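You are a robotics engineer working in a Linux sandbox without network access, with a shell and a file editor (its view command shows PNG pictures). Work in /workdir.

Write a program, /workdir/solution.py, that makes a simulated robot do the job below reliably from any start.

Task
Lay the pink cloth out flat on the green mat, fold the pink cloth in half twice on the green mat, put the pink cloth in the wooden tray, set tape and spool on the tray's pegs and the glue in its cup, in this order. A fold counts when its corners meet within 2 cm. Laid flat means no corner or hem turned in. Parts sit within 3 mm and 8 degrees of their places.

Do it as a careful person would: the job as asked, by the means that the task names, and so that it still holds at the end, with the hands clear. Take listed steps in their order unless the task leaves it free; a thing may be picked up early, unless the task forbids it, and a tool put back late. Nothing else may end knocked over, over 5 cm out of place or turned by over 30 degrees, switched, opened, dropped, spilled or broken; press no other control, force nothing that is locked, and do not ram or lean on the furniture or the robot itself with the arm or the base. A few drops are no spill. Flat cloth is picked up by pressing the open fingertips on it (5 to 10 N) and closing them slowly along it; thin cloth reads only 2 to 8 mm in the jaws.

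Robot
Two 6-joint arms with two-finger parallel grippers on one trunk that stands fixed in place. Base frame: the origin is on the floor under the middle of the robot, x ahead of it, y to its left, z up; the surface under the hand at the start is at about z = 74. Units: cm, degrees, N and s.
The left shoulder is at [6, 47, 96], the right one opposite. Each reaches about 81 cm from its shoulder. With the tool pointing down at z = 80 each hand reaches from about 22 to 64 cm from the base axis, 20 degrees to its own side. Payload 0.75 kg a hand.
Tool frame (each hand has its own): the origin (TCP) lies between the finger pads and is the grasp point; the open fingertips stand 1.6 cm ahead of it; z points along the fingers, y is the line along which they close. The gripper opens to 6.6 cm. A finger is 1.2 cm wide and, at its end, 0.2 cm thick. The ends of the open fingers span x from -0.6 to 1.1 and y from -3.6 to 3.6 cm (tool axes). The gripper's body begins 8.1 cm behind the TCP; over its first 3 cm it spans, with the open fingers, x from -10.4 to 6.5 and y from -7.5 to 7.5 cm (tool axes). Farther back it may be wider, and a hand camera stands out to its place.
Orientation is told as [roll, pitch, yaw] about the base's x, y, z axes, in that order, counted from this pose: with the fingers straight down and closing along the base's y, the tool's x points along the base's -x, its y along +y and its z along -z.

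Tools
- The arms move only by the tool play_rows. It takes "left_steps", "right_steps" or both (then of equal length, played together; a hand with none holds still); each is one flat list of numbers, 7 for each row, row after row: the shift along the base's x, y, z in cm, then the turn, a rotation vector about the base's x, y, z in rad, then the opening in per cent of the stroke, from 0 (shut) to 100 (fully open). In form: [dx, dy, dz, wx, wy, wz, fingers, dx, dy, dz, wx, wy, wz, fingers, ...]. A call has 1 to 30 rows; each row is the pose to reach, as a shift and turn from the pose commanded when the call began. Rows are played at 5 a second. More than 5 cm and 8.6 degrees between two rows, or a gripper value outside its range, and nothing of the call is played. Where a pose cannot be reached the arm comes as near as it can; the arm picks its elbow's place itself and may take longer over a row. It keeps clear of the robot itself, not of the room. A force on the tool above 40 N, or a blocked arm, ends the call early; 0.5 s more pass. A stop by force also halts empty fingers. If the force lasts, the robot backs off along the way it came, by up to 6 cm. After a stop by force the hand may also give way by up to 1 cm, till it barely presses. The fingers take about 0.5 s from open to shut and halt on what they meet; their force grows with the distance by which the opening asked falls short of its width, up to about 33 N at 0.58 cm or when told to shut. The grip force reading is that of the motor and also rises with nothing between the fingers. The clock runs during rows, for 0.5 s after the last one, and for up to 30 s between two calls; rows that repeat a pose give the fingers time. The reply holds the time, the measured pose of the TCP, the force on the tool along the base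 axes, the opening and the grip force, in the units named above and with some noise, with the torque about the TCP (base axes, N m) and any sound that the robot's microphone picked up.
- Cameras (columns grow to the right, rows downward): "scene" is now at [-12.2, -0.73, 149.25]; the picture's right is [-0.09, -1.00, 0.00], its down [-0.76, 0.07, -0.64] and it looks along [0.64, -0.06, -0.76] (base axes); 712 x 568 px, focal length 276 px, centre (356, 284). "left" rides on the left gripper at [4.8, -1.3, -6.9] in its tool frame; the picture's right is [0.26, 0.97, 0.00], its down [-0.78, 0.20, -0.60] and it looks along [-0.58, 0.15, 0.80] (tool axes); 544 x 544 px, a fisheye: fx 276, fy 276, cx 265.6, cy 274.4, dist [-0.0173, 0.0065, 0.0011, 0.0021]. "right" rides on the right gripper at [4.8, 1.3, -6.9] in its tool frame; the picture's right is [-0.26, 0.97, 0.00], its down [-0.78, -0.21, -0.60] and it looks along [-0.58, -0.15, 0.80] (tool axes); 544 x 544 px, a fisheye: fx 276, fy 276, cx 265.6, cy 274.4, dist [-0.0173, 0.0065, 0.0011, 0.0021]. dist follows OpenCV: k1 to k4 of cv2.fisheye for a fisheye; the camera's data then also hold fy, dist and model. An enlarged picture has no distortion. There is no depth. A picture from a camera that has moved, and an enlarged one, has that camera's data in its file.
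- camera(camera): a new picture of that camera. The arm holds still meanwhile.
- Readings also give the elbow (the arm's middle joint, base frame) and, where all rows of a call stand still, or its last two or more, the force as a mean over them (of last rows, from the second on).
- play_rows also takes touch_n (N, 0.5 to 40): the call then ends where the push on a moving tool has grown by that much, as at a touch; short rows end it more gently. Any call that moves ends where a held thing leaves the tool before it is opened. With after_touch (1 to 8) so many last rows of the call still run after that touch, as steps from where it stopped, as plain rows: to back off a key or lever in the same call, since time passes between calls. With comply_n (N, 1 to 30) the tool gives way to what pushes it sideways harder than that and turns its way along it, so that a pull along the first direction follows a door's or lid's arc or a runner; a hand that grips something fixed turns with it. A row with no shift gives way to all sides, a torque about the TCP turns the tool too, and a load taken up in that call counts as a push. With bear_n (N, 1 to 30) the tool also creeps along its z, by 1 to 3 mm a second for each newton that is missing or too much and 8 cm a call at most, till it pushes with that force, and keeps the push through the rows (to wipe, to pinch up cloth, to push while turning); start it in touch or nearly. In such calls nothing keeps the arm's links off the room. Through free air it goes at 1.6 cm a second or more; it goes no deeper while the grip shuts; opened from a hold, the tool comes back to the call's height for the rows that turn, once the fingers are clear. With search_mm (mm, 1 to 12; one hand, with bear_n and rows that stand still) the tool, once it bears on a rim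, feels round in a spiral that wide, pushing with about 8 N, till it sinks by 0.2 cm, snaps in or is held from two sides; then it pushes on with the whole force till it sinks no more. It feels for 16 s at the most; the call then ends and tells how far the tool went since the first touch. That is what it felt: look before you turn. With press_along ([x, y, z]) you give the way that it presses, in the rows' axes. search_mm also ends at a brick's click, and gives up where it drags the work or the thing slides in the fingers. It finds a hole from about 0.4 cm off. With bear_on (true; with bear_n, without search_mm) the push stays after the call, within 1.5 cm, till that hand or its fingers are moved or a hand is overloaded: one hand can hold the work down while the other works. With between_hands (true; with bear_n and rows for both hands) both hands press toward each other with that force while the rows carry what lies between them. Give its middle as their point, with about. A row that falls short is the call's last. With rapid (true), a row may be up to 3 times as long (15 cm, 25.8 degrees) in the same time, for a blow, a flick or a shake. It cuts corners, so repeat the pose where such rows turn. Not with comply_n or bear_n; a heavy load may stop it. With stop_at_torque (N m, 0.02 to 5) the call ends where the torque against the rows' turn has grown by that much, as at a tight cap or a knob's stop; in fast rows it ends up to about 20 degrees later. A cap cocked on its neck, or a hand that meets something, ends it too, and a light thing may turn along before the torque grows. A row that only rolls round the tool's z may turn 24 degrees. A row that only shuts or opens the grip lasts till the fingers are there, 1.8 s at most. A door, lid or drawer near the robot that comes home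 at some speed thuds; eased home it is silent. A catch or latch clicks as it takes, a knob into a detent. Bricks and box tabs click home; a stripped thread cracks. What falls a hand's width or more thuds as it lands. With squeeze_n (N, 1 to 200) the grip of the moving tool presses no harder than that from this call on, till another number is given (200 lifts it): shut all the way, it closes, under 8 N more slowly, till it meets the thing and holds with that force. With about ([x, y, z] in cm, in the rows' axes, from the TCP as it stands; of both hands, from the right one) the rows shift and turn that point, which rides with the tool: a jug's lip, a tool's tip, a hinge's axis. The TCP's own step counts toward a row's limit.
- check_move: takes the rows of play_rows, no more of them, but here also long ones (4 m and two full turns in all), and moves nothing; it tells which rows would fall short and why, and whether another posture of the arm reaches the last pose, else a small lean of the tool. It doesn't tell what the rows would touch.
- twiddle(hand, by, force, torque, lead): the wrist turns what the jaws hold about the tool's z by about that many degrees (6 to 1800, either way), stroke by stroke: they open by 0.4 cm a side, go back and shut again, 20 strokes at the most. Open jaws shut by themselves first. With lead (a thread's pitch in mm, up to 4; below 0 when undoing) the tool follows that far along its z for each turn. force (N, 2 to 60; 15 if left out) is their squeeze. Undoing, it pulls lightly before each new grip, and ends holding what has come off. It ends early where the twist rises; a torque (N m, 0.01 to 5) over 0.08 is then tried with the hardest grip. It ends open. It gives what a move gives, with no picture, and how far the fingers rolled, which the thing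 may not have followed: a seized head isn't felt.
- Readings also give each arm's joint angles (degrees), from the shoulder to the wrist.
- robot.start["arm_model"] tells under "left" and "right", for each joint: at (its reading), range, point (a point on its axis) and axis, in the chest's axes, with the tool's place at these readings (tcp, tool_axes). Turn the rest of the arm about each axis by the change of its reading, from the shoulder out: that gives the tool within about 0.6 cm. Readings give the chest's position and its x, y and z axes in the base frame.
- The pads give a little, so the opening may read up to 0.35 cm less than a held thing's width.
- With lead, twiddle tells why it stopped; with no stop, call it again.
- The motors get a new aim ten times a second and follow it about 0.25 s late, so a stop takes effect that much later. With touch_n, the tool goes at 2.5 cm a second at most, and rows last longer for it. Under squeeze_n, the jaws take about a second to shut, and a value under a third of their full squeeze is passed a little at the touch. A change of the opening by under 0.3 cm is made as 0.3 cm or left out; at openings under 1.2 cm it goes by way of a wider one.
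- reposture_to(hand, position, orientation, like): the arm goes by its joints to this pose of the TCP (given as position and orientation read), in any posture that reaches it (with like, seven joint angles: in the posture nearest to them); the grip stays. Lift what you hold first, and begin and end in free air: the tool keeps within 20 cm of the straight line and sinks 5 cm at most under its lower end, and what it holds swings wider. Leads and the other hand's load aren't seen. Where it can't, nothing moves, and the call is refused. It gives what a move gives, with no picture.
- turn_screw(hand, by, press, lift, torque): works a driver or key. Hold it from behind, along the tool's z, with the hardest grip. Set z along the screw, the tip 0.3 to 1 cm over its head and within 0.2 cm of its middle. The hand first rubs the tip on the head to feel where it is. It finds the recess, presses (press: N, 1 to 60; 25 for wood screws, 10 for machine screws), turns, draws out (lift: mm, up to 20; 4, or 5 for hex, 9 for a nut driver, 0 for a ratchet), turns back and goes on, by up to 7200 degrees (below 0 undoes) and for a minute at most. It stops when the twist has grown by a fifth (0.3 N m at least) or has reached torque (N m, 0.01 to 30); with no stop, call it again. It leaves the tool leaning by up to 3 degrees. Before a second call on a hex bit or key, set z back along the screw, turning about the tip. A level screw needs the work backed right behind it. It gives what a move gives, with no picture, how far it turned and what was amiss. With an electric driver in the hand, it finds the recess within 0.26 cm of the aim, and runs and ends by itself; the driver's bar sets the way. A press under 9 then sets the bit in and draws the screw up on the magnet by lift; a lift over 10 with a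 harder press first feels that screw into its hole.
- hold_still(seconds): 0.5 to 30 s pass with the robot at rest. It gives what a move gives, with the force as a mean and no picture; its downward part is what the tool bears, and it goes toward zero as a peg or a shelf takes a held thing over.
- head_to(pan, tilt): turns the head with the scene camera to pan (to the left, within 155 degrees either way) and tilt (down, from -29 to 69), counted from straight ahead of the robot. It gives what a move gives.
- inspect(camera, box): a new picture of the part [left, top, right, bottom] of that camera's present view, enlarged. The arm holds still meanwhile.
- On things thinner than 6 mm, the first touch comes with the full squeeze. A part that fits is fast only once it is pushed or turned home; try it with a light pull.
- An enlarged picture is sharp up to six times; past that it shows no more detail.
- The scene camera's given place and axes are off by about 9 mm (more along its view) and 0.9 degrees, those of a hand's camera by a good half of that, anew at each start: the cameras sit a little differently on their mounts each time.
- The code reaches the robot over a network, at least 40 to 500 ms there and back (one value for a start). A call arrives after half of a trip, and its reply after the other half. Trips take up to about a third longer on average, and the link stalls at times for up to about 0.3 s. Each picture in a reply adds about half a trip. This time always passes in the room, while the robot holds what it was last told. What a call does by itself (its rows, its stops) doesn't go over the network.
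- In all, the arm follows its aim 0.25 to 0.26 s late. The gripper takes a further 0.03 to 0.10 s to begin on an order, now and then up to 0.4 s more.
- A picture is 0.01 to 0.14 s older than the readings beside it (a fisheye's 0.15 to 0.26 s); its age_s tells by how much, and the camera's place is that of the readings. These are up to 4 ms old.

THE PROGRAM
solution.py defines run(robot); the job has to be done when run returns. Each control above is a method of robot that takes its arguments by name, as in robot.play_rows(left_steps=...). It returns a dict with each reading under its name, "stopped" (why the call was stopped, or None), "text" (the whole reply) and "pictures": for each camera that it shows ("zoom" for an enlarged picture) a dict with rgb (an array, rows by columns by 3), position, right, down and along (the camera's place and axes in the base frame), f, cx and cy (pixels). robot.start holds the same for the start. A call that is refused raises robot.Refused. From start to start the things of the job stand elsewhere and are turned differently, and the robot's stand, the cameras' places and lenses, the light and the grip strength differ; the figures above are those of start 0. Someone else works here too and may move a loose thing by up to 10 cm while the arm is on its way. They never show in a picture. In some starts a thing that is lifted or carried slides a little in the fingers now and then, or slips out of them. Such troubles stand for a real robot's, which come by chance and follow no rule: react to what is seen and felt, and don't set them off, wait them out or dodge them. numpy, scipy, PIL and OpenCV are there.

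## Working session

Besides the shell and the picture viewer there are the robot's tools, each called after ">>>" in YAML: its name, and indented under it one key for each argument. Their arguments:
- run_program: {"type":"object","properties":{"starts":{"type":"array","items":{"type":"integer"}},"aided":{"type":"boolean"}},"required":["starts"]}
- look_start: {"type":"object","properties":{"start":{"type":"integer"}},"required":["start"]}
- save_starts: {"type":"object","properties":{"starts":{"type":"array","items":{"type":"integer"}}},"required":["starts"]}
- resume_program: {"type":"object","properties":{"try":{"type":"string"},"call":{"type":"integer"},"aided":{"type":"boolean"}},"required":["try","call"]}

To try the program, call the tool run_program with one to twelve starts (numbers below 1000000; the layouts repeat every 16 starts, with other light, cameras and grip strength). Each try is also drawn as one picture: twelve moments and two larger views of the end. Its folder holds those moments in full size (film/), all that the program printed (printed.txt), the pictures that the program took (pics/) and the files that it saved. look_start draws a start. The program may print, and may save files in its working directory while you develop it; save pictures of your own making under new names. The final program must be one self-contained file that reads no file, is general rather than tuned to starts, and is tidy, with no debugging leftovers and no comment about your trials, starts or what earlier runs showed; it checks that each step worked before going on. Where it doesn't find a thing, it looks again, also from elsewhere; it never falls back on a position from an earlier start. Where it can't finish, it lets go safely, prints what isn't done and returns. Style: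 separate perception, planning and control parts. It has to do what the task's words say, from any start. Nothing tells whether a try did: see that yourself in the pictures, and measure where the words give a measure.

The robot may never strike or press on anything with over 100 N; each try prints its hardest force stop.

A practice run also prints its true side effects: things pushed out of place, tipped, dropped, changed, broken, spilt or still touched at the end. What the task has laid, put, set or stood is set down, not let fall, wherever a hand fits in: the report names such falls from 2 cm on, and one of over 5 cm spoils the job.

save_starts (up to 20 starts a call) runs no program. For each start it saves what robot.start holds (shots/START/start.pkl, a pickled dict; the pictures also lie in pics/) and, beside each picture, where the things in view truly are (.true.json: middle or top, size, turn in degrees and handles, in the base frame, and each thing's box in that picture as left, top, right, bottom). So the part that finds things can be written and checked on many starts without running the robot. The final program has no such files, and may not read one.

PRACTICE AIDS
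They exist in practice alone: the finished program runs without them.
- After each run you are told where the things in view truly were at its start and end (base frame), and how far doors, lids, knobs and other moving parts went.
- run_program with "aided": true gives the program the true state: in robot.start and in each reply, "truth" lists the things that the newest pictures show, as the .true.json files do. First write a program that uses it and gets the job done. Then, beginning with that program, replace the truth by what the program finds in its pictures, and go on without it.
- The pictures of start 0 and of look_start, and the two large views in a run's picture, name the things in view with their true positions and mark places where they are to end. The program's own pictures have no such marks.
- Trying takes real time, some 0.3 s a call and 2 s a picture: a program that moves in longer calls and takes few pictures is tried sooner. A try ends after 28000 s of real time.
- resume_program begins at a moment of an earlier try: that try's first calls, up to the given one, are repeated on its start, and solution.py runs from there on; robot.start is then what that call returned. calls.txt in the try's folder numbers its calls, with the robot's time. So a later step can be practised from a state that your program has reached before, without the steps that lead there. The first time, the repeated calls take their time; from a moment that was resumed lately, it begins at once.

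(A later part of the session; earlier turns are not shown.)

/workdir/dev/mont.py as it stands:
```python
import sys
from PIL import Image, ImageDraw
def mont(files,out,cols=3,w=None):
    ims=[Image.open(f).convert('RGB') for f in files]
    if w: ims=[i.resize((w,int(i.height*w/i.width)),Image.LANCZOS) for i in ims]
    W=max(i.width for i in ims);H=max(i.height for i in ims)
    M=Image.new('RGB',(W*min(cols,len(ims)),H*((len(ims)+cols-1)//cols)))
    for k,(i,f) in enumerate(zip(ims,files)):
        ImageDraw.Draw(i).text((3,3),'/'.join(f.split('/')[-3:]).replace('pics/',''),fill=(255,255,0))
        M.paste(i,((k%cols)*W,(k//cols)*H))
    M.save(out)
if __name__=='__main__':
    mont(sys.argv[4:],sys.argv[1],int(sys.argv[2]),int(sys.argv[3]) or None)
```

```bash
cd /workdir; cat src/30_part_vision.py src/55_part_plan.py; cat dev/f1.py dev/hooks.py dev/build.sh
```

```text
# ======================================================================== perception: tray and parts

TRAY_Z = 74.5                    # its floor, and the plate with the pegs and the cup
TRAY_RIM_Z = 76.6
TRAY_HALF = 12.5                 # the tray's frame lies in the middle of its box
TRAY_NEAR = -21.5
UPRIGHT = (0.4, 0.4, 0.01, 0.001, 0.001)     # how a standing part may differ from its guess


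class Part(NamedTuple):
    """A round part. Rings are (radius, height over the foot); those on top are seen whole."""
    name: str
    radius: float
    height: float
    colour: tuple
    painted: tuple               # rings that show the colour
    bare: tuple                  # rings that do not
    rims: tuple                  # rings that show as edges
    flank: tuple                 # radius and heights of the side whose outline shows
    grip: float                  # height of the fingertips over the foot
    squeeze: float
    seat: tuple                  # its place in the tray's frame
    lip: float                   # height of its peg or cup


PARTS = (
    Part("tape", 2.7, 1.6, ((48, 74), 70, 28), ((1.8, 1.6), (2.3, 1.6)), ((1.0, 1.6), (3.3, 1.6)),
         ((1.33, 1.6), (2.7, 1.6), (2.7, 0.0)), (2.7, 0.3, 1.3), 0.35, 20.0, (-17.3, 8.2), 1.85),
    Part("spool", 1.9, 4.0, ((3, 14), 115, 25), ((1.75, 0.6), (1.75, 1.3), (1.75, 2.0)), ((1.3, 4.0), (2.7, 0.0)),
         ((0.52, 4.0), (1.9, 4.0), (1.9, 0.0), (1.75, 0.25)), (1.75, 0.5, 2.8), 0.6, 40.0, (-17.32, 0.0), 3.0),
    Part("glue", 1.7, 9.4, ((104, 122), 110, 35), ((1.7, 2.7), (1.7, 3.4), (1.7, 4.1)), ((1.7, 1.2), (1.7, 5.5)),
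         ((1.7, 0.05), (1.7, 2.2), (1.7, 4.6), (0.95, 6.5), (0.22, 9.4)), (1.7, 0.4, 5.6), 3.0, 18.0, (-17.3, -8.0), 1.9),
)


def nearest_edges(view, image, points, ways, reach):
    """Across each model edge, the picture's strongest edge within reach: its pixel, normal and clarity."""
    pixels = view.pixels(points)
    ways = view.pixels(points + 0.01 * ways) - pixels
    normals = ways[:, ::-1] * [1, -1] / np.maximum(np.linalg.norm(ways, axis=1, keepdims=True), 1e-9)
    steps = np.arange(-reach - 1.0, reach + 1.1, 0.25)
    lines = (pixels[:, None] + steps[:, None] * normals[:, None]).astype(np.float32)
    profiles = cv2.remap(image, lines[..., 0], lines[..., 1], cv2.INTER_CUBIC, borderMode=cv2.BORDER_REPLICATE)
    contrast = np.linalg.norm(profiles[:, 8:] - profiles[:, :-8], axis=2)
    best = (np.sqrt(contrast) * np.exp(-0.3 * (steps[4:-4] / reach) ** 2)).argmax(1)
    clarity = np.clip(contrast.max(1) / (profiles.mean((1, 2)) + 30.0) / 0.15 - 0.3, 0.0, 1.0)
    return pixels + steps[4:-4][best, None] * normals, normals, clarity * view.shows(points)


def fit_edges(view, edges, start, spread, reaches):
    """Moves a model until its edges lie on the picture's.

    edges(x) gives points on the model's edges and the edges' directions. spread is how far each
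    parameter is expected to be from start. Returns the parameters and the share of points that fit.
    """
    image = cv2.GaussianBlur(view.rgb.astype(np.float32), (0, 0), 0.8)
    x = np.array(start, float)
    for reach in reaches:
        targets, normals, weights = nearest_edges(view, image, *edges(x), reach)

        def misfit(x):
            miss = ((view.pixels(edges(x)[0]) - targets) * normals).sum(1) * 3.0 / reach
            return np.r_[weights * np.sign(miss) * np.sqrt(np.log1p(miss ** 2)), (x - start) / spread]

        x = least_squares(misfit, x, x_scale=spread, max_nfev=12).x
    points, ways = edges(x)
    targets, _, weights = nearest_edges(view, image, points, ways, 9)
    fitting = (np.linalg.norm(view.pixels(points) - targets, axis=1) < 2.2) & (weights > 0.2)
    return x, fitting.sum() / max(view.shows(points).sum(), 0.4 * len(points))


def segment(a, b, count):
    return np.linspace(a, b, count), np.tile(unit(np.subtract(b, a)), (count, 1))


def joined(pieces):
    return tuple(np.concatenate(column, -2) for column in zip(*pieces))


def fit_tray(view, tray):
    """The tray's frame from the edges of its plate, or None."""
    ends = [np.array([TRAY_NEAR, side * TRAY_HALF, TRAY_Z]) for side in (1, -1)]
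    points, ways = joined([segment(*ends, 50)] + [segment(end, end + [8.0, 0.0, 0.0], 25) for end in ends])

    def edges(x):
        return points @ turn("z", x[2]).T + at(x, 0.0), ways @ turn("z", x[2]).T

    x, share = fit_edges(view, edges, np.r_[tray.origin, tray.yaw], np.array([1.0, 1.0, 2.0]), (14, 7, 3))
    return Frame(x[:2], x[2]) if share > 0.55 else None


def find_tray(view, centre):
    top = TopView(view, centre, 40.0, TRAY_Z, 0.15)
    contour = largest_contour(cv2.morphologyEx(colour_mask(top.rgb, (13, 28), 50, 70), cv2.MORPH_OPEN, disc(5)))
    if contour is None or cv2.contourArea(contour) * top.cell ** 2 < 200.0:
        return None
    edge = top.to_base(contour[:, 0]).astype(np.float32)
    box = cv2.boxPoints(cv2.minAreaRect(edge))
    axes = Frame(np.zeros(2), wrap(bearing(box[1] - box[0]), 90.0))
    local = axes.to_local(edge)
    left = local[:, 1].max()
    near = np.percentile(local[local[:, 0] < local[:, 0].min() + 4.0, 0], 30)
    rough = Frame(axes.to_base([near - TRAY_NEAR, left - TRAY_HALF]), axes.yaw)
    return fit_tray(view, fit_tray(view, rough) or rough)


def rings_seen(part, rings, eye, count):
    """Points and directions on what an eye sees of these rings; eye is taken from the part's foot."""
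    facing = np.arctan2(eye[..., 1], eye[..., 0])[..., None]
    distance = np.maximum(np.hypot(eye[..., 0], eye[..., 1]), 1e-6)[..., None]
    pieces = []
    for radius, z in rings:
        half = 3.05 if z == part.height else 0.9 * np.arccos(np.minimum(radius / distance, 0.95))
        angles = facing + half * np.linspace(-1.0, 1.0, count)
        out = np.stack([np.cos(angles), np.sin(angles), np.zeros_like(angles)], -1)
        pieces.append((radius * out + z * UP, np.cross(UP, out)))
    return joined(pieces)


def colour_score(view, part, feet):
    """How well the part's colour shows where it would if the part stood at each of these feet, up to 1."""
    mask = colour_mask(view.rgb, *part.colour)

    def share(rings):
        return view.sample(mask, feet[:, None] + rings_seen(part, rings, view.p - feet, 7)[0]).mean(1)

    return share(part.painted) - 1.5 * share(part.bare)


def fit_part(view, part, foot, axes, spread):
    """The foot and the axis of a part from its edges, and the share of them that fit.

    The part may shift along the three axes and lean about the first two, by about spread (cm, rad).
    """
    aslant = norm((view.p - foot)[:2]) > part.radius + 1.2
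    rims = [rim for rim in part.rims if aslant or rim[1] > part.height / 2]

    def pose(x):
        lean = turn_by(axes[:, :2] @ x[3:])
        return foot + axes @ x[:3] + part.grip * (UP - lean @ UP), lean

    def edges(x):
        place, lean = pose(x)
        eye = (view.p - place) @ lean
        radius, low, high = part.flank
        graze = math.degrees(math.acos(min(radius / norm(eye[:2]), 0.95)))
        sides = [radius * toward(bearing(eye) + way * graze) for way in (1, -1) if aslant]
        points, ways = joined([rings_seen(part, rims, eye, 24)] + [segment(at(s, low), at(s, high), 8) for s in sides])
        return place + points @ lean.T, ways @ lean.T

    x, share = fit_edges(view, edges, np.zeros(5), np.array(spread), (12, 7, 4))
    place, lean = pose(x)
    return place, lean @ UP, share


def refit_part(view, part, expected):
    """The foot of an upright part that stands within a centimetre or so of this one, or None."""
    shifts = [np.zeros(3)] + [at(0.8 * toward(angle), 0.0) for angle in range(0, 360, 60)]
    fits = [fit_part(view, part, expected + shift, np.eye(3), UPRIGHT) for shift in shifts]
    foot, _, share = max(fits, key=lambda fit: fit[2])
    return foot if share > 0.35 and norm(foot - expected) < 1.8 else None


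def find_part(view, part, centre, half, z=TABLE_Z):
    """The foot of a part that stands upright at this level within a square, or None."""
    steps = np.arange(-half, half, max(half / 80.0, 0.1))
    feet = np.array([[centre[0] + x, centre[1] + y, z] for x in steps for y in steps])
    scores = colour_score(view, part, feet)
    if scores.max() < 0.5:
        return None
    best = (scores > scores.max() - 0.12) & (np.linalg.norm(feet - feet[scores.argmax()], axis=1) < 1.5)
    foot, _, share = fit_part(view, part, feet[best].mean(0), np.eye(3), UPRIGHT)
    return foot if share > 0.35 else None


# ======================================================================== planning: parts

class Room:
    """What stands about the mat, for telling how clear of it one arm's hand and its load stay."""
    DECK = (19.3, 83.6)          # the robot's own deck ends at this x, and is this high

    def __init__(self, arm, tray, standing, other_hand):
        self.arm, self.tray = arm, tray
        self.posts = [(foot, part.radius, foot[2] + part.height) for part, foot in standing.items()]
        self.posts += [(tray.to_base(part.seat), radius, TRAY_Z + part.lip) for part, radius in zip(PARTS, (1.2, 0.5, 2.3))]
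        self.posts += [(arm.shoulder, 9.0, arm.shoulder[2]), (other_hand, 8.0, math.inf)]

    def clearance(self, points):
        z = points[:, 2]
        gaps = [np.maximum(np.linalg.norm(points[:, :2] - xy[:2], axis=1) - radius, z - top) for xy, radius, top in self.posts]
        gaps.append(np.maximum(np.abs(self.tray.to_local(points)).max(1) - TRAY_HALF, z - TRAY_RIM_Z))
        gaps.append(np.maximum(points[:, 0] - self.DECK[0], z - self.DECK[1]))
        return float(np.min(gaps))

    def hand_clearance(self, place, opening):
        fingers = [(x * (0.65 + 0.28 * h), side * (opening / 2 + thick * min(0.25 + 0.38 * h, 2.6)), -h)
                   for h in (0.0, 1.2, 2.5, 4.0, 6.0, 8.0) for x in (-1, 0, 1) for side in (-1, 1) for thick in (0, 1)]
        body = [(x, y * half, -9.7) for x, half in ((-10.7, 3.0), (-7.0, 4.0), (-3.0, 7.5), (0.0, 7.5), (3.0, 7.5))
                for y in (-1.0, -0.5, 0.0, 0.5, 1.0)]
        camera = [(x, y, -7.5) for x in (4.0, 6.2) for y in (-3.0, 0.0, 3.0)]
        return self.clearance(place.p + np.array(fingers + body + camera) @ self.arm.rotation(place).T)

    def grasp(self, part, foot):
        """The grasp from above that stays clearest, is little tilted and needs little turning afterwards."""
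        def merit(place):
            clearance = min(self.hand_clearance(place.moved(rise * UP), grasp_opening(part)) for rise in (0.0, 2.0, 4.0))
            return min(clearance, 1.3) - abs(place.tilt) / 60.0 - abs(place.heading - self.tray.yaw) / 200.0

        places = [Place(foot + part.grip * UP, heading, tilt) for heading in range(-105, 106, 15) for tilt in (0, -10, -20)]
        return max(places, key=merit)

    def route(self, part, start, end):
        """Places that take a held part round whatever stands between, staying low for as long as they can."""
        def clearance(path):
            ring = np.array([at(part.radius * toward(a), z - part.grip) for a in range(0, 360, 30) for z in (0.0, part.height)])
            places = [Place(*(np.add(m, u * np.subtract(n, m)) for m, n in zip(a, b)))
                      for a, b in zip([start] + path, path) for u in np.linspace(0.1, 1.0, 10)]
            return min(min(self.clearance(place.p + ring), self.hand_clearance(place, 2 * part.radius)) for place in places)

        way, options = unit((end.p - start.p)[:2]), []
        for level, aside, back in itertools.product((0.0, 1.5, 7.0), (0.0, 4.0, -4.0, 8.0, -8.0), (5.5, 11.0)):
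            via = end._replace(p=at(end.p[:2] - back * way + aside * way[::-1] * [-1, 1], end.p[2] + level))
            for rise in (start.p[2] + 1.3, via.p[2]):
                path = [start.at_height(rise), via._replace(heading=(start.heading + end.heading) / 2), end.moved(level * UP), end]
                options.append((clearance(path[:3]), path))
                if options[-1][0] > 0.8:
                    return path
        return max(options, key=lambda option: option[0])[1]


def grasp_opening(part):
    return min(2 * part.radius + 1.7, STROKE)
_LIMIT = 560
_ZOOM = True
_LYING = True
def run(robot):
    rig = Rig(robot)
    rig.calibrate()
    try:
        while True:
            fold_and_stow(rig, [1, 2, 3, 4])
            print("CLOTH DONE")
            if _S["t"] > _LIMIT - 100: break
            S = Stower(rig); S.fetch(S.look())
    except (SystemError, Spoilt, Trouble) as t:
        print("gave up cloth", repr(t))
np.set_printoptions(precision=2, suppress=True, linewidth=250)
def _tc():
    t = _truth("pink cloth"); return t and np.array(t["own_corners"]) + at(_S.get("shift", np.zeros(2)), -74.3)
def _g(g): return (g.side, "B%+d/%d" % (g.blade.roll, g.blade.heading) if g.blade else "P", g.stand.p[:2], round(g.stand.heading), round(g.stand.tilt), round(float(g.cost), 1))
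_wrap(ClothHands, "take", lambda r, w, o, grips, *a, **k: print("  take", [_g(g) for g in grips], "->", r, [w.rig.width(s) for s in SIDES]))
_wrap(Pair, "stretch", lambda r, p, most: print("   stretched %.1f -> %.1f" % (_S["span"], p.span)), lambda p, most: _S.update(span=p.span))
def _stage(w, *a, _n=""):
    if _S["t"] > globals().get("_LIMIT", 1e9) and _n in ("find_diagonal", "lay_from_end"): raise SystemError("time")
    print("STAGE", _n, [w.rig.width(s) for s in SIDES])
for _c, _ns in ((Spreader, "find_diagonal trail find_end lay_from_end"), (Folder, "fold_once turn_strip take_crease_end turn_over"), (Stower, "take_packet draw_in fetch"), (Setter, "run")):
    for _n in _ns.split(): _wrap(_c, _n, None, lambda w, *a, _n=_n: _stage(w, _n=_n))
_wrap(globals(), "open_ends", lambda r, o, *a: print("   hems", [(round(wrap(bearing(h.second.xy - h.first.xy) - 90.0)), round(float(h.doubt), 1)) for h in find_hems(o)[:4]]))
def _shape(s): return "cover %.3f sides %s diag %s dents %s cham %s ext %.1f mid %s" % (s.cover, s.sides, s.diagonals, s.dents, s.chamfers, s.extent, s.corners.mean(0))
def _flat_after(r, w, s):
    c = _tc(); x = ""
    if c is not None:
        i = [int(np.argmin(np.linalg.norm(c[:, :2] - p, axis=1))) for p in s.corners]; c = c[i]; _S["order"] = i
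        x = "TRUE open %s sides %s z %s err %s" % (_truth("pink cloth")["lies_open"], np.linalg.norm(c - np.roll(c, -1, 0), axis=1).round(1), c[:, 2].round(1), (s.corners - c[:, :2]).round(1).tolist())
    if s.cover > 0.6: print("  flat?", r, "flaw %.2f" % s.flaw_as_open(), _shape(s), x)
_wrap(Spreader, "is_flat", _flat_after)
def _fold_after(r, s, folds):
    c = _tc(); x = ""
    if c is not None:
        c = c[_S.get("order", [0, 1, 2, 3])]; d = np.linalg.norm(c[:, None] - c, axis=2)
        x = "TRUE gap %.1f" % (np.sort(d, 1)[:, 1].max() if folds == 1 else d.max()) + " far-near L %s R %s" % ((c[0] - c[1]).round(1), (c[3] - c[2]).round(1)) + (" L-R %s" % ((c[0] + c[1] - c[2] - c[3]) / 2).round(1) if folds == 2 else "")
    print("  folded?", folds, "flaw %.2f rough %.2f" % (r, s.outline.roughness(s.corners + 2.5 * np.array([unit(s.corners.mean(0) - c) for c in s.corners]), 0.1)), _shape(s), x)
_wrap(Sheet, "flaw_as_folded", _fold_after)
def _zoom(w, *a):
    if not globals().get("_ZOOM"): return
    o = find_cloth(w.rig.table_view(np.array([47.0, -12.0]), (25.0, 45.0)), np.array([47.0, -12.0]), 36.0)
    if o: _save("zoom", w.rig.table_view(o.middle, np.ptp(o.points, axis=0) / 2 + 2.0, 1.0).rgb)
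for _c, _n in ((Folder, "turn_over"),): _wrap(_c, _n, lambda r, w, *a: _zoom(w))
def _stowed(r, w, *a):
    c = _tc(); print("STOWED", r, c is not None and "gap %.1f" % np.linalg.norm(c[:, None] - c, axis=2).max(), c is not None and (c[_S.get("order", [0, 1, 2, 3])] - c.mean(0)).round(1).tolist())
    if r: _save("stowed", w.rig.table_view(w.rig.tray.origin, 15.0, 1.0).rgb)
_wrap(Stower, "is_stowed", _stowed)
_PN = {'tape': 'narrow green tape roll', 'spool': 'copper wire spool', 'glue': 'small white glue bottle'}
def _show_part(view, part, foot, axis, text):
    t = _truth(_PN[part.name]); im = view.rgb.copy(); lean = Rotation.align_vectors([axis], [UP])[0].as_matrix()
    for u in view.pixels(foot + rings_seen(part, part.rims, (view.p - foot) @ lean, 24)[0] @ lean.T): cv2.circle(im, u.round().astype(int).tolist(), 1, (255, 0, 255), -1)
    if _S.get("tray"):
        for u in view.pixels(np.array([at(_S["tray"].to_base(p), TRAY_Z) for p in [(TRAY_NEAR, y) for y in range(-12, 13)] + [(x, y) for x in range(-21, -12) for y in (-12.5, 12.5)]])): cv2.circle(im, u.round().astype(int).tolist(), 1, (0, 255, 255), -1)
    print("   fit", part.name, _save(part.name, im), text, "axis", np.degrees(axis[:2]), "local", _S.get("tray") and _S["tray"].to_local(foot) - part.seat, "z %.2f" % foot[2], "truth", t and (t["centre"], t["tilt"]))
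_wrap(globals(), "fit_part", lambda r, view, part, foot, axes, spread: view.lens is not None and spread is not UPRIGHT and _show_part(view, part, r[0], r[1], "moved %s share %.2f" % (r[0] - foot, r[2])))
_wrap(globals(), "refit_part", lambda r, view, part, e: _show_part(view, part, e if r is None else r, UP, "refit %s" % (None if r is None else r - e)))
def _tray_after(r, view, tray):
    if r: _S["tray"] = r
    if view.lens is not None: print("   tray", r and (r.origin - tray.origin, round(r.yaw - tray.yaw, 2)))
_wrap(globals(), "fit_tray", _tray_after)
_wrap(Rig, "survey", lambda r, w: print("SURVEY", w.tray, [(p.name, w.tray.to_local(f) - p.seat, _truth(_PN[p.name]) and (_truth(_PN[p.name])["centre"], _truth(_PN[p.name])["tilt"])) for p, f in w.standing.items()]))
_wrap(Room, "grasp", lambda r, room, part, foot: print("  grasp", part.name, r, "clear %.2f" % room.hand_clearance(r, grasp_opening(part))))
_wrap(Setter, "pick", lambda r, w, *a: print("  picked", w.rig.width("right"), r))
_wrap(Setter, "insert", lambda r, w, *a: print("  inserted", r))
_wrap(Rig, "sink", lambda r, rig, side, *a, **k: print("     sink", r, rig.tips(side) - rig.aim[side].p, rig.reply[side + "_wrist_force"], rig.width(side)))
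def _hand_pic(rig, sides, name):
    if not globals().get("_HANDPICS"): return ""
    keep = _S.get("truth")
    names = [_save(name + "_" + s[0], cv2.resize(View(rig.robot.camera(camera=s)["pictures"][s]).rgb[130:490, 90:450], (300, 300), interpolation=cv2.INTER_AREA)) for s in sides]
    _S["truth"] = keep
    return names
def _st(rig, sides): return [(s[0], rig.tips(s), np.array(rig.reply[s + "_wrist_force"])) for s in sides]
import random as _random
_rnd = _random.Random(int(_START) + 1000)
def _vary(w, *a):
    if globals().get("_VARY"):
        g = globals(); g.update({k: _rnd.choice(v) for k, v in _VARY.items()})
_wrap(ClothHands, "look", None, _vary)
def _low(rig, side):
    p, R = rig.pose(side); return (p + R @ TIPS - R[:, 1] * np.sign(R[2, 1]) * rig.width(side) / 2 - 0.6 * abs(R[2, 0]) * UP) - [0, 0, MAT_Z]
def _crop(view, centre, marks, name, text="", size=260):
    im = view.rgb.copy(); cs, _ = cv2.findContours(near_cloth_mask(view.rgb), cv2.RETR_LIST, cv2.CHAIN_APPROX_NONE); cv2.drawContours(im, cs, -1, (255, 255, 0), 1)
    for p, col in marks: cv2.circle(im, view.pixels(p).round().astype(int).tolist(), 3, col, -1)
    u = view.pixels(centre); im = cv2.getRectSubPix(im, (size, size), (float(u[0]), float(u[1]))); cv2.putText(im, text, (2, size - 6), 0, .5, (0, 0, 255), 2)
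    return _save(name, im)
_wrap(globals(), "find_mouth", lambda r, view, edge, inward: print("     mouth", _crop(view, edge, [(edge, (0, 0, 255)), (at(r, edge[2]), (0, 255, 255))], "mouth"), "aside %.1f depth %.1f" % ((r - edge[:2]) @ toward(bearing(inward) + 90.0), (r - edge[:2]) @ inward)))
_wrap(globals(), "find_bite", lambda r, view, tip, R, nook: _S.update(bitepic=_crop(view, tip - at(nook.along, 0), [(tip, (0, 0, 255)), (tip - r.cover * R[:, 2], (0, 255, 255)), (tip + at(-r.tail * nook.along + .5 * nook.inward, .2), (0, 255, 0))], "bite", "c%.1f t%.1f" % r, 340)))
def _bite_after(r, w, grip):
    c = _tc(); tip = w.rig.lower_tip(grip.side) - [0, 0, 74.3]; x = ""
    if c is not None: d = c[np.linalg.norm(c - tip, axis=1).argmin()] - tip; x = "true tail %.1f out %.1f z %.1f" % (-d[:2] @ grip.nook.along, -d[:2] @ grip.nook.inward, d[2] + tip[2])
    print("     bite", grip.side, _S.get("bitepic"), "cover %.1f tail %.1f" % r, x, "tipz %.2f" % (tip[2] + .1), "want", grip.tail)
_wrap(ClothHands, "see_bite", _bite_after)
_wrap(ClothHands, "slide_in", lambda r, w, strokes: print("     slid", [(s[0], round(k.crossing_angle()), _low(w.rig, s) - at(k.point(BITE - 0.3), k.floor - MAT_Z)) for s, k in strokes.items()]), None)
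_wrap(ClothHands, "slip_under", lambda r, w, g: globals().get("_VARY") and print("     vary", {k: globals()[k] for k in globals().get("_VARY", {})}))
def _corner_after(r, view, e, ahead, outward):
    c = _tc(); t = None if c is None else c[np.linalg.norm(c - at(r, 0), axis=1).argmin()]
    print("   corner", _crop(view, at(e, CLOTH_Z), [(at(e, CLOTH_Z), (0, 0, 255)), (at(r, CLOTH_Z), (0, 255, 255))], "corner", "", 340), "moved", r - e, "err", t is not None and r - t[:2])
_wrap(globals(), "find_corner", _corner_after)
def _lying(rig, text):
    if not globals().get("_LYING"): return
    v = rig.table_view(np.array([58.0, -3.0]), (12.0, 23.0), 4.0); c = _tc()
    print("  LYING", text, _save(text, v.rgb), c is not None and c[np.argsort(-c[:, 1])].round(1).tolist())
_wrap(LeaningPair, "smooth", lambda r, p, g: _lying(p.rig, "after"), lambda p, g: _lying(p.rig, "before"))
_wrap(Rig, "untangle", None, lambda rig, side: print("UNTANGLE", side, rig.reply[side + "_joint angles"], rig.tips(side)))
_wrap(ClothHands, "scoop", lambda r, w, *a: print("  scooped", w.rig.width("right")))
def _clear_after(r, rig, paths, *a, **k):
    for s in paths:
        if not r and k.get("settle") and norm(rig.tips(s) - paths[s][-1].p) > 2.5: print("     SHORT", s, paths[s][-1].p, rig.tips(s), rig.reply[s + "_joint angles"])
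    if "right" in paths and rig.tray is not None:
        room = rig.room("right"); room.posts = room.posts[:-2]
        c = min(room.hand_clearance(p, rig.opening["right"]) for p in paths["right"])
        if c < 0.3: print("     TIGHT %.1f" % c, [p.p for p in paths["right"]][-2:])
_wrap(Rig, "follow", _clear_after)
def _held(rig, text, save=False):
    if "order" not in _S: return
    v = rig.table_view(np.array([46.0, -4.0]), (21.0, 22.0), 14.0)
    c = _tc()
    if c is None: return
    c = c[_S["order"]]; tips = [rig.tips(s) - [0, 0, 74.3] for s in SIDES]
    strip = norm(tips[0] - tips[1]) < 22
    rel = [c[0] - tips[0], c[1] - tips[0]] if strip else [c[1] - tips[0], c[2] - tips[1]]
    far = [c[3], c[2]] if strip else [c[0], c[3]]
    print("  HELD", text, _save(text, v.rgb) if save else "", "corner-tips", *[r.round(1) for r in rel], "tips", *[t.round(1) for t in tips], "far", *[f.round(1) for f in far], [rig.width(s) for s in SIDES])
_wrap(Folder, "overhangs", lambda r, w, *a: (print("  overhangs", r), _held(w.rig, "shut", True)))
_wrap(LeaningPair, "set_down", lambda r, p, goal, *steps: not steps and (print("   goal", goal, p.heading, p.span), _held(p.rig, "down")))
_wrap(Outline, "depth", lambda r, o, xy: __import__("sys")._getframe(2).f_code.co_name == "check_layers" and print("  layers depth", r))
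def _count_takes(r, w, *a, **k):
    _S["takes"] = _S.get("takes", []) + [r]
    if len(_S["takes"]) == 3 and not any(_S["takes"]): raise SystemError("no take works")
_wrap(ClothHands, "take", _count_takes)
#!/bin/bash
cd /workdir; cat src/*.py dev/$1.py dev/harness.py > solution.py; python3 -m py_compile solution.py; python3 -m pyflakes solution.py 2>/dev/null | head
```

```bash
cd /workdir; grep -nE "LYING|corner|flat\?|folded\?|overhangs|HELD|goal|STAGE|stretched|bite|take|spreading|folding" runs/142_start5/log.txt | cut -c1-330 | tail -n 75
```

```text
4:[21 29s] STAGE find_diagonal [6.59, 6.59]
7:[31 54s]      bite left d003_bite.jpg cover 0.1 tail 5.4 true tail 6.3 out -0.5 z -0.2 tipz 0.05 want 3.00
10:[36 61s]      bite left d005_bite.jpg cover 0.1 tail 4.7 true tail 5.6 out -0.5 z -0.2 tipz 0.05 want 3.00
13:[41 68s]      bite left d007_bite.jpg cover 1.1 tail 5.0 true tail 5.7 out -0.7 z -0.2 tipz 0.02 want 3.00
14:[44 72s]   take [('left', 'B-45/173', array([35.69, 24.57]), 264, 0, 1.2)] -> True [0.13, 6.59]
15:[44 72s] STAGE trail [0.13, 6.59]
19:[57 111s]      bite right d010_bite.jpg cover 0.1 tail 5.5 true tail 5.9 out 1.0 z 0.0 tipz 0.47 want 7.00
22:[62 118s]      bite right d012_bite.jpg cover 1.2 tail 7.1 true tail 7.5 out -0.6 z 0.0 tipz 0.34 want 7.00
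23:[65 122s]   take [('right', 'B+45/0', array([ 38.67, -10.86]), 91, 0, 0.8)] -> True [0.13, 0.16]
24:[65 122s] STAGE find_end [0.13, 0.16]
25:[66 128s]    stretched 38.7 -> 38.7
30:[72 141s] STAGE lay_from_end [6.18, 6.18]
31:[77 158s]   take [('left', 'P', array([49.77,  6.14]), -52, 6, 0.3), ('right', 'P', array([ 63.55, -17.62]), 164, -28, 2.3)] -> True [0.19, 0.16]
32:[79 166s]    stretched 27.0 -> 26.9
34:[84 180s]   flat? False flaw 6.72 cover 0.739 sides [26.26 35.25 26.89 34.86] diag [42.23 45.68] dents [0.41 1.29 0.18 1.39] cham [0.14 0.33 2.56 1.52] ext 23.6 mid [52.72 -0.26] TRUE open 0.72 sides [17.4 32.  16.2 31.7] z [0.  0.  0.  0.2] err [[9.1, 1.1], [-0.2, 0.2], [-3.5, -2.9], [7.7, -2.0]]
36:[84 180s] STAGE lay_from_end [6.18, 6.18]
41:[95 206s]      bite left d018_bite.jpg cover 0.1 tail 5.3 true tail 5.9 out -0.6 z 0.0 tipz 0.11 want 2.00
42:[96 206s]      bite right d019_bite.jpg cover 0.1 tail 2.8 true tail 3.5 out -3.3 z 0.0 tipz 0.46 want 2.00
48:[102 215s]      bite left d022_bite.jpg cover 0.1 tail 0.5 true tail 5.4 out -0.8 z 0.0 tipz 0.04 want 2.00
49:[103 215s]      bite right d023_bite.jpg cover 1.8 tail 6.8 true tail 4.7 out -1.2 z 0.0 tipz 0.19 want 2.00
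53:[108 223s]      bite left d025_bite.jpg cover 1.9 tail 2.4 true tail 2.7 out 0.3 z 1.7 tipz 0.28 want 2.00
54:[110 225s]      bite left d026_bite.jpg cover 2.1 tail 2.4 true tail 2.8 out 0.5 z 1.7 tipz 0.39 want 2.00
55:[114 230s]      bite right d027_bite.jpg cover 2.3 tail 3.1 true tail 1.7 out -0.1 z 0.0 tipz 0.72 want 2.00
56:[117 234s]   take [('left', 'B-45/-9', array([46.1 , 16.09]), -99, 0, 0.5), ('right', 'B+45/-7', array([ 45.24, -13.68]), 82, 0, 0.3)] -> True [0.16, 0.16]
57:[119 242s]    stretched 25.5 -> 25.4
58:[126 258s]   LYING before d028_before.jpg [[62.9, 15.8, 1.2], [30.2, 13.2, 0.0], [64.8, -17.4, 1.3], [30.5, -20.7, 0.0]]
59:[133 292s]   LYING after d029_after.jpg [[62.9, 15.9, 1.1], [30.3, 13.1, 0.0], [64.8, -18.0, 1.6], [30.5, -20.7, 0.0]]
61:[137 310s]   flat? False flaw 0.97 cover 0.990 sides [34.55 34.67 35.02 34.84] diag [49.34 49.  ] dents [0.1  0.08 0.18 0.41] cham [0.39 1.36 0.38 0.1 ] ext 23.0 mid [46.73 -1.92] TRUE open 1.0 sides [32.7 33.8 34.4 34. ] z [1.1 0.  0.  1.6] err [[0.0, 0.8], [-1.8, 1.2], [-0.2, 0.3], [0.4, -0.1]]
63:[137 310s] STAGE lay_from_end [0.0, 0.0]
67:[148 335s]      bite left d033_bite.jpg cover 1.8 tail 4.7 true tail 4.1 out 2.0 z 0.6 tipz 0.57 want 2.00
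68:[149 335s]      bite right d034_bite.jpg cover 0.7 tail 4.6 true tail 5.0 out 1.3 z 0.5 tipz 0.42 want 2.00
71:[154 342s]      bite right d036_bite.jpg cover 1.4 tail 4.6 true tail 5.0 out 1.9 z 0.7 tipz 0.36 want 2.00
72:[156 344s]      bite left d037_bite.jpg cover 1.7 tail 1.8 true tail 1.8 out 1.8 z 1.4 tipz 0.29 want 2.00
73:[160 349s]      bite right d038_bite.jpg cover 1.3 tail 2.4 true tail 2.7 out 1.5 z 1.9 tipz 0.63 want 2.00
74:[162 352s]   take [('left', 'B-36/2', array([33.88, 11.65]), -87, 0, 0.7), ('right', 'B+45/5', array([ 36.08, -17.78]), 95, 0, 0.5)] -> True [0.16, 0.16]
75:[164 359s]    stretched 28.4 -> 28.5
77:[171 375s]   LYING before d039_before.jpg [[28.4, 15.3, 0.0], [63.1, 15.0, 0.9], [63.5, -19.1, 0.0], [29.1, -19.7, 0.0]]
78:[178 393s]   LYING after d040_after.jpg [[28.4, 15.3, 0.0], [63.1, 15.0, 0.9], [63.5, -19.1, 0.0], [29.1, -19.7, 0.0]]
80:[181 402s]   flat? True flaw 0.62 cover 0.982 sides [34.6  35.17 34.77 34.24] diag [48.55 49.58] dents [0.08 0.12 0.2  0.19] cham [0.09 0.65 0.43 0.87] ext 20.4 mid [45.94 -2.03] TRUE open 0.98 sides [34.7 35.  34.4 34.1] z [0.9 0.  0.  0. ] err [[-0.3, 0.2], [-0.2, 0.2], [-0.1, 0.0], [0.3, 0.1]]
82:[182 402s] STAGE fold_once [0.0, 0.0]
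86:[193 427s]      bite left d045_bite.jpg cover 1.1 tail 4.4 true tail 4.4 out 0.6 z 0.0 tipz 0.48 want 2.00
87:[194 427s]      bite right d046_bite.jpg cover 1.2 tail 5.6 true tail 5.9 out 1.7 z 0.0 tipz 0.47 want 2.00
88:[196 429s]      bite left d047_bite.jpg cover 1.6 tail 2.5 true tail 2.5 out 1.7 z 0.8 tipz 0.68 want 2.00
89:[200 434s]      bite right d048_bite.jpg cover 1.7 tail 2.8 true tail 3.1 out 1.8 z 0.8 tipz 0.69 want 2.00
90:[203 438s]   take [('left', 'B-45/0', array([33.72, 13.07]), -91, 0, 0.3), ('right', 'B+45/1', array([ 34.49, -17.11]), 91, 0, 0.4)] -> True [0.16, 0.16]
91:[204 438s]   overhangs [array([2.53, 1.8 ]), array([2.18, 2.09])]
92:[205 438s]   HELD shut d049_shut.jpg corner-tips [-2.2  1.7  0.9] [-2.  -1.8  1.2] tips [29.1 12.3  1.1] [ 29.2 -16.5   1.1] far [61.6 15.3  0.9] [ 62.  -19.5   0. ] [0.16, 0.16]
93:[205 438s] STAGE turn_over [0.16, 0.16]
95:[209 447s]    corner d051_corner.jpg moved [0.27 0.32] err [0.16 0.12]
96:[210 447s]    corner d052_corner.jpg moved [ 0.48 -2.07] err [0.64 0.03]
97:[212 450s]    goal [51.98 -2.77] 4.94 30.15
98:[213 450s]   HELD down  corner-tips [1.5 1.3 1.6] [ 1.  -1.2  1.7] tips [50.9 12.3  1.6] [ 53.1 -17.8   1.6] far [52.9 14.7  0.9] [ 55.1 -19.8   0. ] [0.16, 0.16]
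99:[216 454s]   LYING before d053_before.jpg [[52.9, 14.8, 0.8], [53.2, 14.4, 0.7], [54.8, -19.6, 1.2], [55.1, -19.7, 0.0]]
100:[220 467s]   LYING after d054_after.jpg [[52.9, 14.8, 0.8], [53.2, 14.4, 0.7], [54.8, -19.6, 1.2], [55.1, -19.7, 0.0]]
102:[228 492s]   folded? 1 flaw 0.34 rough 0.02 cover 0.496 sides [17.44 35.03 17.32 35.23] diag [38.99 39.4 ] dents [0.19 0.09 0.11 0.36] cham [ 0.43  0.4  -0.01  0.33] ext 19.3 mid [45.57 -2.95] TRUE gap 1.2 far-near L [-0.3  0.4  0.1] R [ 0.3 -0.1 -1.2]
103:[228 492s] STAGE turn_strip [0.0, 0.0]
105:[236 518s]   folded? 1 flaw 0.46 rough 0.02 cover 0.498 sides [35.19 17.35 35.35 17.27] diag [39.51 39.06] dents [0.15 0.07 0.2  0.13] cham [ 0.63  0.83  0.39 -0.06] ext 21.7 mid [46.51 -3.35] TRUE gap 1.3 far-near L [-0.4 -0.2  0.1] R [ 0.3  0.2 -1.2]
109:[247 542s]      bite left d060_bite.jpg cover 0.1 tail 6.2 true tail 5.2 out 1.8 z 0.6 tipz 0.43 want 2.00
110:[248 542s]      bite right d061_bite.jpg cover 0.1 tail 5.8 true tail 5.6 out -13.7 z 0.7 tipz 0.53 want 2.00
114:[254 551s]      bite left d064_bite.jpg cover 0.1 tail 0.8 true tail 5.2 out 3.2 z 0.8 tipz 0.55 want 2.00
115:[255 551s]      bite right d065_bite.jpg cover 0.1 tail 5.9 true tail 4.0 out -13.4 z 0.9 tipz 0.54 want 2.00
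119:[261 561s]      bite left d068_bite.jpg cover 1.5 tail 8.5 true tail 5.3 out 5.0 z 0.5 tipz 0.66 want 2.00
120:[262 561s]      bite right d069_bite.jpg cover 0.1 tail 5.9 true tail 2.7 out -13.5 z 0.8 tipz 0.43 want 2.00
121:[262 561s]   take [('left', 'B-45/-4', array([37.03,  3.94]), -94, 33, 0.4), ('right', 'B+36/-3', array([35.77, -9.21]), 86, 33, 0.7)] -> False [4.22, 4.26]
122:[262 561s] folding: a corner is not in the hand
124:[265 568s]   folded? 1 flaw 2.20 rough 0.12 cover 0.440 sides [34.08 13.15 33.37 18.43] diag [37.55 36.73] dents [0.48 0.31 0.46 0.13] cham [1.24 0.55 0.33 0.34] ext 18.1 mid [43.27 -2.86] TRUE gap 2.0 far-near L [-1.3 -0.7  0.4] R [ 1.5 -0.6 -1.2]
```

```bash
cd /workdir; diff dev/src_141/70_spread.py src/70_spread.py | head -200; diff dev/src_141/50_plan.py src/50_plan.py | head -150
```

```text
9c9
<         self.rig = rig
---
>         self.rig, self.bites = rig, {}
44,45c44,45
<         self.slip_under(grips)
<         return all(rig.holds(side) for side in sides)
---
>         strokes = self.slip_under(grips)
>         return bool(strokes) and all(self.shut_at_corner(grip, strokes[grip.side]) for grip in grips)
47,48c47,50
<     def slip_under(self, grips):
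<         """Hands that have just raised arches lean over, slide a finger under them, go on to the corners, and shut.
---
>     def see_bite(self, grip):
>         rig, side = self.rig, grip.side
>         self.bites[side] = find_bite(rig.hand_view(side), rig.lower_tip(side), rig.pose(side)[1], grip.nook)
>         return self.bites[side]
50,52c52,54
<         They go to their corners in turn, since together they would drag the cloth along.
<         """
<         rig, depth, strokes = self.rig, BITE + 0.3, {}
---
>     def slip_under(self, grips):
>         """Hands that have just raised arches lean over and slide a finger under them; returns the strokes that did it."""
>         rig, strokes = self.rig, {}
58,69c60,76
<         self.slide_in(strokes, BLADE_WIDTH)
<         rig.follow({side: [stroke.place(depth - 0.6, 0.5, BLADE_WIDTH)] for side, stroke in strokes.items()}, speed=0.8)
<         for grip in grips:
<             corner, floor = grip.nook.point(grip.tail, depth), strokes[grip.side].floor - MAT_Z
<             rig.go(grip.side, grip.blade.place(corner, floor + 0.6, BLADE_WIDTH), speed=0.8, settle=1)
<             rig.go(grip.side, *[grip.blade.place(corner, floor + 0.8, width) for width in (2.0, 1.0)], opening=2.0, speed=0.8)
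<             rig.shut(grip.side)
< 
<     def slide_in(self, strokes, width):
<         """The lower fingers come down before the edge and cross it along the floor; if one catches, a little higher."""
<         def paths(*steps):
<             return {side: [stroke.place(depth, height, width) for depth, height in steps] for side, stroke in strokes.items()}
---
>         for approach in (((-3.5, 2.5), (-2.0, 0.8)), ((-2.0, 0.9),), ((-2.0, 0.9),)):
>             sides = [grip.side for grip in grips]
>             self.glide({side: strokes[side] for side in sides}, approach, speed=2.0, settle=2)
>             for side in sides:
>                 stroke = strokes[side]
>                 strokes[side] = stroke._replace(edge=find_mouth(rig.hand_view(side), at(stroke.edge, stroke.floor), stroke.inward))
>             self.slide_in({side: strokes[side] for side in sides})
>             grips = [grip for grip in grips if self.see_bite(grip).cover < LEAST_COVER]
>             if not grips:
>                 return strokes
>         return None
> 
>     def glide(self, strokes, steps, **options):
>         """Takes the lower fingers through steps of depth and height; the height is counted from that of skimming."""
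>         paths = {side: [stroke.place(depth, stroke.skim() + height, BLADE_WIDTH) for depth, height in steps]
>                  for side, stroke in strokes.items()}
>         return self.rig.follow(paths, opening=BLADE_WIDTH, **options)
70a78,79
>     def slide_in(self, strokes):
>         """The lower fingers cross the edge along the floor; one that catches goes on a little higher."""
72,75c81,103
<         rig.follow(paths((-3.5, 2.5), (-2.0, 0.8)), opening=width, speed=2.0, settle=2)
<         if rig.follow(paths((-1.4, SKIM), (0.7, SKIM)), speed=0.5, touch_n=22.0, may_stop=True):
<             rig.follow({side: [rig.place(side).moved(0.6 * UP), *path] for side, path in paths((0.7, SKIM + 0.3)).items()},
<                        speed=0.5)
---
>         stopped = self.glide(strokes, ((-1.8, 0.5), (-1.2, 0.0), (0.6, 0.0)), speed=0.5, touch_n=22.0, may_stop=True)
>         if stopped:
>             caught = [side for side in strokes if side in stopped] or list(strokes)
>             rig.follow({side: [rig.place(side).moved(0.6 * UP)] for side in caught}, speed=0.5)
>             self.glide({side: stroke._replace(floor=stroke.floor + 0.3 * (side in caught)) for side, stroke in strokes.items()},
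>                        ((0.6, 0.0),), speed=0.5)
>         self.glide(strokes, ((BITE - 0.3, 0.3),), speed=0.8, settle=1)
> 
>     def shut_at_corner(self, grip, stroke):
>         """Slides a finger along under the edge till the tail is short enough, and shuts the hand there.
> 
>         That pushes the arch ahead of it, which may lengthen the tail; so a grip that has to be exact looks again.
>         """
>         rig, side, nook, floor = self.rig, grip.side, grip.nook, stroke.floor - MAT_Z
>         xy = stroke.point(BITE - 0.3) + 0.3 * nook.inward
>         xy = xy - (min(self.bites[side].tail, (xy - nook.xy) @ nook.along + 1.0) - grip.tail) * nook.along
>         rig.go(side, grip.blade.place(xy, floor + 0.6, BLADE_WIDTH), speed=0.8, settle=1)
>         if grip.tail == TAIL and self.see_bite(grip).tail > TAIL + 0.6:
>             xy = xy - min(self.bites[side].tail - TAIL, 3.0) * nook.along
>             rig.go(side, grip.blade.place(xy, floor + 0.6, BLADE_WIDTH), speed=0.8, settle=1)
>         rig.go(side, *[grip.blade.place(xy, floor + 0.8, width) for width in (2.0, 1.0)], opening=2.0, speed=0.8)
>         rig.shut(side)
>         return rig.holds(side)
107a136,141
>     def leave(self, pair, goal):
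>         """Lets go of an end that has been set down, and smooths its corners."""
>         self.release(*SIDES, park=False)
>         pair.smooth(goal)
>         self.rig.park(*SIDES)
> 
168a203,204
>     SMOOTHING = ((-0.5, -0.3, 5.0), (-0.5, -0.5, 1.2), (1.0, 1.2, 0.7), (1.0, 1.2, 0.2), (1.0, 1.2, 4.0))
>     lean = LEAN
176c212
<         return sideways_place(side, p, heading, max(drape - self.drape, -60.0))
---
>         return sideways_place(side, p, heading, self.lean, max(drape - self.drape, -60.0))
178,180c214,215
<     def set_down(self, goal, approach):
<         """Lays the held end down going forward; the approach gives how far short of the goal it is, its height and drape."""
<         steps = approach + ((2.5, 5.5, 148.0), (0.5, 3.0, 160.0))
---
>     def advance(self, goal, *steps, **options):
>         """Goes forward and down; each step tells how far short of the goal the held end is, its height and its drape."""
182,183c217,229
<                     speed=1.7, settle=1)
<         self.follow(self.places(goal, 1.8, 160.0), speed=1.0, settle=1)
---
>                     settle=1, **options)
> 
>     def set_down(self, goal, *steps):
>         self.advance(goal, *steps, (0.5, 3.0, 160.0), speed=1.7)
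>         self.advance(goal, (0.0, 1.8, 160.0), speed=1.0)
> 
>     def smooth(self, goal):
>         """Strokes the corners that have been let go outward with shut fingers, so that they lie flat."""
>         self.lean, span, steps = 30.0, self.span, []
>         for ahead, outward, height in self.SMOOTHING:
>             self.span = span + 2.0 * outward
>             steps.append(self.places(goal + ahead * toward(self.heading), height, 180.0))
>         self.rig.follow({side: [step[side] for step in steps] for side in SIDES}, opening=0.0, speed=1.2, may_stop=True)
190c236
<                (9.5, 13.5, 110.0), (5.5, 8.8, 130.0))
---
>                (9.5, 13.5, 110.0), (5.5, 8.8, 130.0), (2.5, 5.5, 148.0))
199c245
<         self.heaps = 0           # times that it was taken as a heap
---
>         self.misses = 0          # failed tries in a row at taking an end
226c272
<         grips = is_open and end_grips({side: self.rig.room(side) for side in SIDES}, sheet.outline)
---
>         grips = is_open and end_grips({side: self.rig.room(side) for side in SIDES}, sheet.outline, self.misses)
228,229c274
<             self.near_misses += sheet.flaw_as_open() < 2.5
<             self.lays += 1
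---
>             self.lays, self.misses = self.lays + 1, self.misses + 1
230a276
>             self.near_misses, self.misses = self.near_misses + (sheet.flaw_as_open() < 2.5), 0
232c278
<             self.lays, self.clean = 0, []
---
>             self.lays, self.misses, self.clean = 0, 0, []
237,241c283,289
<     def take_one_of(self, sides, outline, find, first=0):
<         """One of these hands takes one of the grips that find offers, the cheapest first; returns that hand."""
<         for tries in range(first, first + 3):
<             grips = sorted((grip for side in sides for grip in find(self.rig.room(side), outline)), key=lambda grip: grip.cost)
<             if not grips:
---
>     def take_one_of(self, sides, outline, find):
>         """One of these hands takes the cheapest grip that find offers and that is new; returns that hand."""
>         tried = []
>         for _ in range(4):
>             grip = cheapest(grip.costing(12.0 * sum(map(grip.resembles, tried)))
>                             for side in sides for grip in find(self.rig.room(side), outline))
>             if grip is None:
243c291
<             grip = grips[tries % len(grips)]
---
>             tried.append(grip)
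268,269c316,317
<         side = self.take_one_of(SIDES, outline, lambda room, o: heap_grips(room, o, self.preferred), self.heaps // 2)
<         self.heaps, self.preferred = self.heaps + 1, np.zeros(2)
---
>         side = self.take_one_of(SIDES, outline, lambda room, o: heap_grips(room, o, self.preferred))
>         self.preferred = np.zeros(2)
286c334
<     def lay_roughly(self, y, most):
---
>     def lay_roughly(self, most):
289c337
<         pair.hang(np.array([32.0, y]), CLOTH + 1.0)
---
>         pair.hang(np.array([32.0, 0.0]), CLOTH + 1.0)
291,292c339,340
<         pair.follow(pair.places(np.array([25.0, y]), CLOTH), settle=4)
<         pair.follow(*[pair.places(np.array([x, y]), z) for x, z in ((33.0, 30.0), (44.0, 22.0), (57.0, 8.0), (64.0, 2.0))],
---
>         pair.follow(pair.places(np.array([25.0, 0.0]), CLOTH), settle=4)
>         pair.follow(*[pair.places(np.array([x, 0.0]), z) for x, z in ((33.0, 30.0), (44.0, 22.0), (57.0, 8.0), (64.0, 2.0))],
302c350
<             self.lay_roughly(0.0, CLOTH + 3.0)
---
>             self.lay_roughly(CLOTH + 3.0)
316,324c364,373
<             self.lay_roughly(0.0, CLOTH - 2 * BITE)
<         else:
<             pair, ahead = LeaningPair(self.rig, grips[0].nook.along), toward(self.rig.mat.yaw)
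<             end = self.goal + (CLOTH / 2 - TAIL) * ahead
<             pair.hang(end - 31.0 * ahead, CLOTH + 1.5)
<             pair.stretch(CLOTH - 2 * BITE)
<             pair.follow(pair.places(end - 37.5 * ahead, CLOTH + 1.0), speed=2.0, settle=4)
11a12
> LEAST_COVER = 0.7                # a finger that is less covered has only pushed the edge along
16d16
< SKIM = 0.35                      # how high over the floor a sliding finger is told to be
83,86c83,88
<     def slant(self):
<         """Pushing straight out from its shoulder the arm would dig the finger in, so the way goes more across."""
<         off = wrap(bearing(self.inward) - self.blade.arm.azimuth(self.edge))
<         return math.copysign(np.clip(85.0 - abs(off), 0.0, 38.0), off)
---
>     def crossing_angle(self):
>         return wrap(bearing(self.inward) - self.blade.arm.azimuth(self.edge))
> 
>     def skim(self):
>         """How high the finger is told to be. Pushing straight out from its shoulder, the arm would dig it in."""
>         return np.interp(abs(self.crossing_angle()), (40.0, 52.0), (0.27, 0.14))
89c91,93
<         return self.edge + depth * toward(bearing(self.inward) + self.slant()) / math.cos(math.radians(self.slant()))
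---
>         """The way slants so as to run across the arm."""
>         slant = math.copysign(np.clip(85.0 - abs(self.crossing_angle()), 0.0, 38.0), self.crossing_angle())
>         return self.edge + depth * toward(bearing(self.inward) + slant) / math.cos(math.radians(slant))
110a115,118
>     def resembles(self, other):
>         return (self.side == other.side and bool(self.blade) == bool(other.blade)
>                 and norm(self.stand.p - other.stand.p) < 3.5 and self.nook.inward @ other.nook.inward > 0.7)
> 
137d144
<     tail = next((t for t in np.arange(tail, berth, 0.3) if outline.depth(nook.point(t, BITE)) > 1.3), berth)
204c211
<     return grips
---
>     return grips or tip_grips(room, outline, held, LOOSE_TAIL)
216,217c223,233
< def end_grips(rooms, outline):
<     """The best pair of grips on the side hems at one end of the cloth, or None; the near end is preferred."""
---
> def arms_clear(rooms, grips):
>     """Whether each of two hands keeps clear of the other one and of its forearm."""
>     return all(norm((other.stand.p - u * own.stand.p - (1.0 - u) * rooms[own.side].arm.shoulder)[:2]) > 10.5 + 10.0 * u
>                for own, other in (grips, grips[::-1]) for u in np.linspace(0.5, 1.0, 6))
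> 
> 
> def end_grips(rooms, outline, misses):
>     """A pair of grips on the side hems at one end of the cloth, or None; best is the near end, taken by its faces.
> 
>     After a miss the spot changes, and after two the kind of grip or the end.
>     """
224c240
<             berth = max(ARCH_BERTH, 1.4 * corner.cut + 3.3)
---
>             berth = max(ARCH_BERTH, 1.4 * corner.cut + 3.3) + 1.4 * (misses % 2)
229,231c245,247
<                     for extra, grips in ((0.0, bites), (6.0, pinches))
<                     if all(grips) and norm(grips[0].stand.p - grips[1].stand.p) > 20.5]
<     return min(options, key=lambda option: option[0])[1] if options else None
---
>                     for extra, grips in ((0.0, bites), (6.0, pinches)) if all(grips) and arms_clear(rooms, grips)]
>     options.sort(key=lambda option: option[0])
>     return options[misses // 2][1] if misses // 2 < len(options) else None
240c256
< def sideways_place(side, p, heading, phase):
---
> def sideways_place(side, p, heading, lean, phase):
242c258
<     R = turn("ZYX", [heading, 0.0, -SIGN[side] * LEAN]) @ TOOL_DOWN @ turn("z", -SIGN[side] * phase)
---
>     R = turn("ZYX", [heading, 0.0, -SIGN[side] * lean]) @ TOOL_DOWN @ turn("z", -SIGN[side] * phase)
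```

```bash
cd /workdir; python3 dev/mont.py /tmp/m.png 2 900 runs/142_start5/d028_before.jpg runs/142_start5/d029_after.jpg runs/142_start5/d039_before.jpg runs/142_start5/d040_after.jpg runs/142_start5/d053_before.jpg runs/142_start5/d054_after.jpg; sed -n 118,140p runs/142_start5/calls.txt | cut -c1-250
```

```text
118 239.2 s play_rows
119 241.9 s play_rows
120 244.2 s play_rows
121 248.7 s play_rows
122 252.8 s play_rows
123 254.1 s play_rows
124 255.4 s play_rows
125 257.7 s play_rows
126 257.9 s inspect
127 264.8 s play_rows
128 271.4 s play_rows
129 275.8 s play_rows
130 282.7 s play_rows
131 289.5 s play_rows
132 291.8 s play_rows
133 292.0 s inspect
134 297.9 s play_rows
135 303.8 s play_rows
136 309.5 s play_rows
137 309.7 s inspect
138 314.3 s play_rows
139 314.5 s inspect
140 316.0 s play_rows
```

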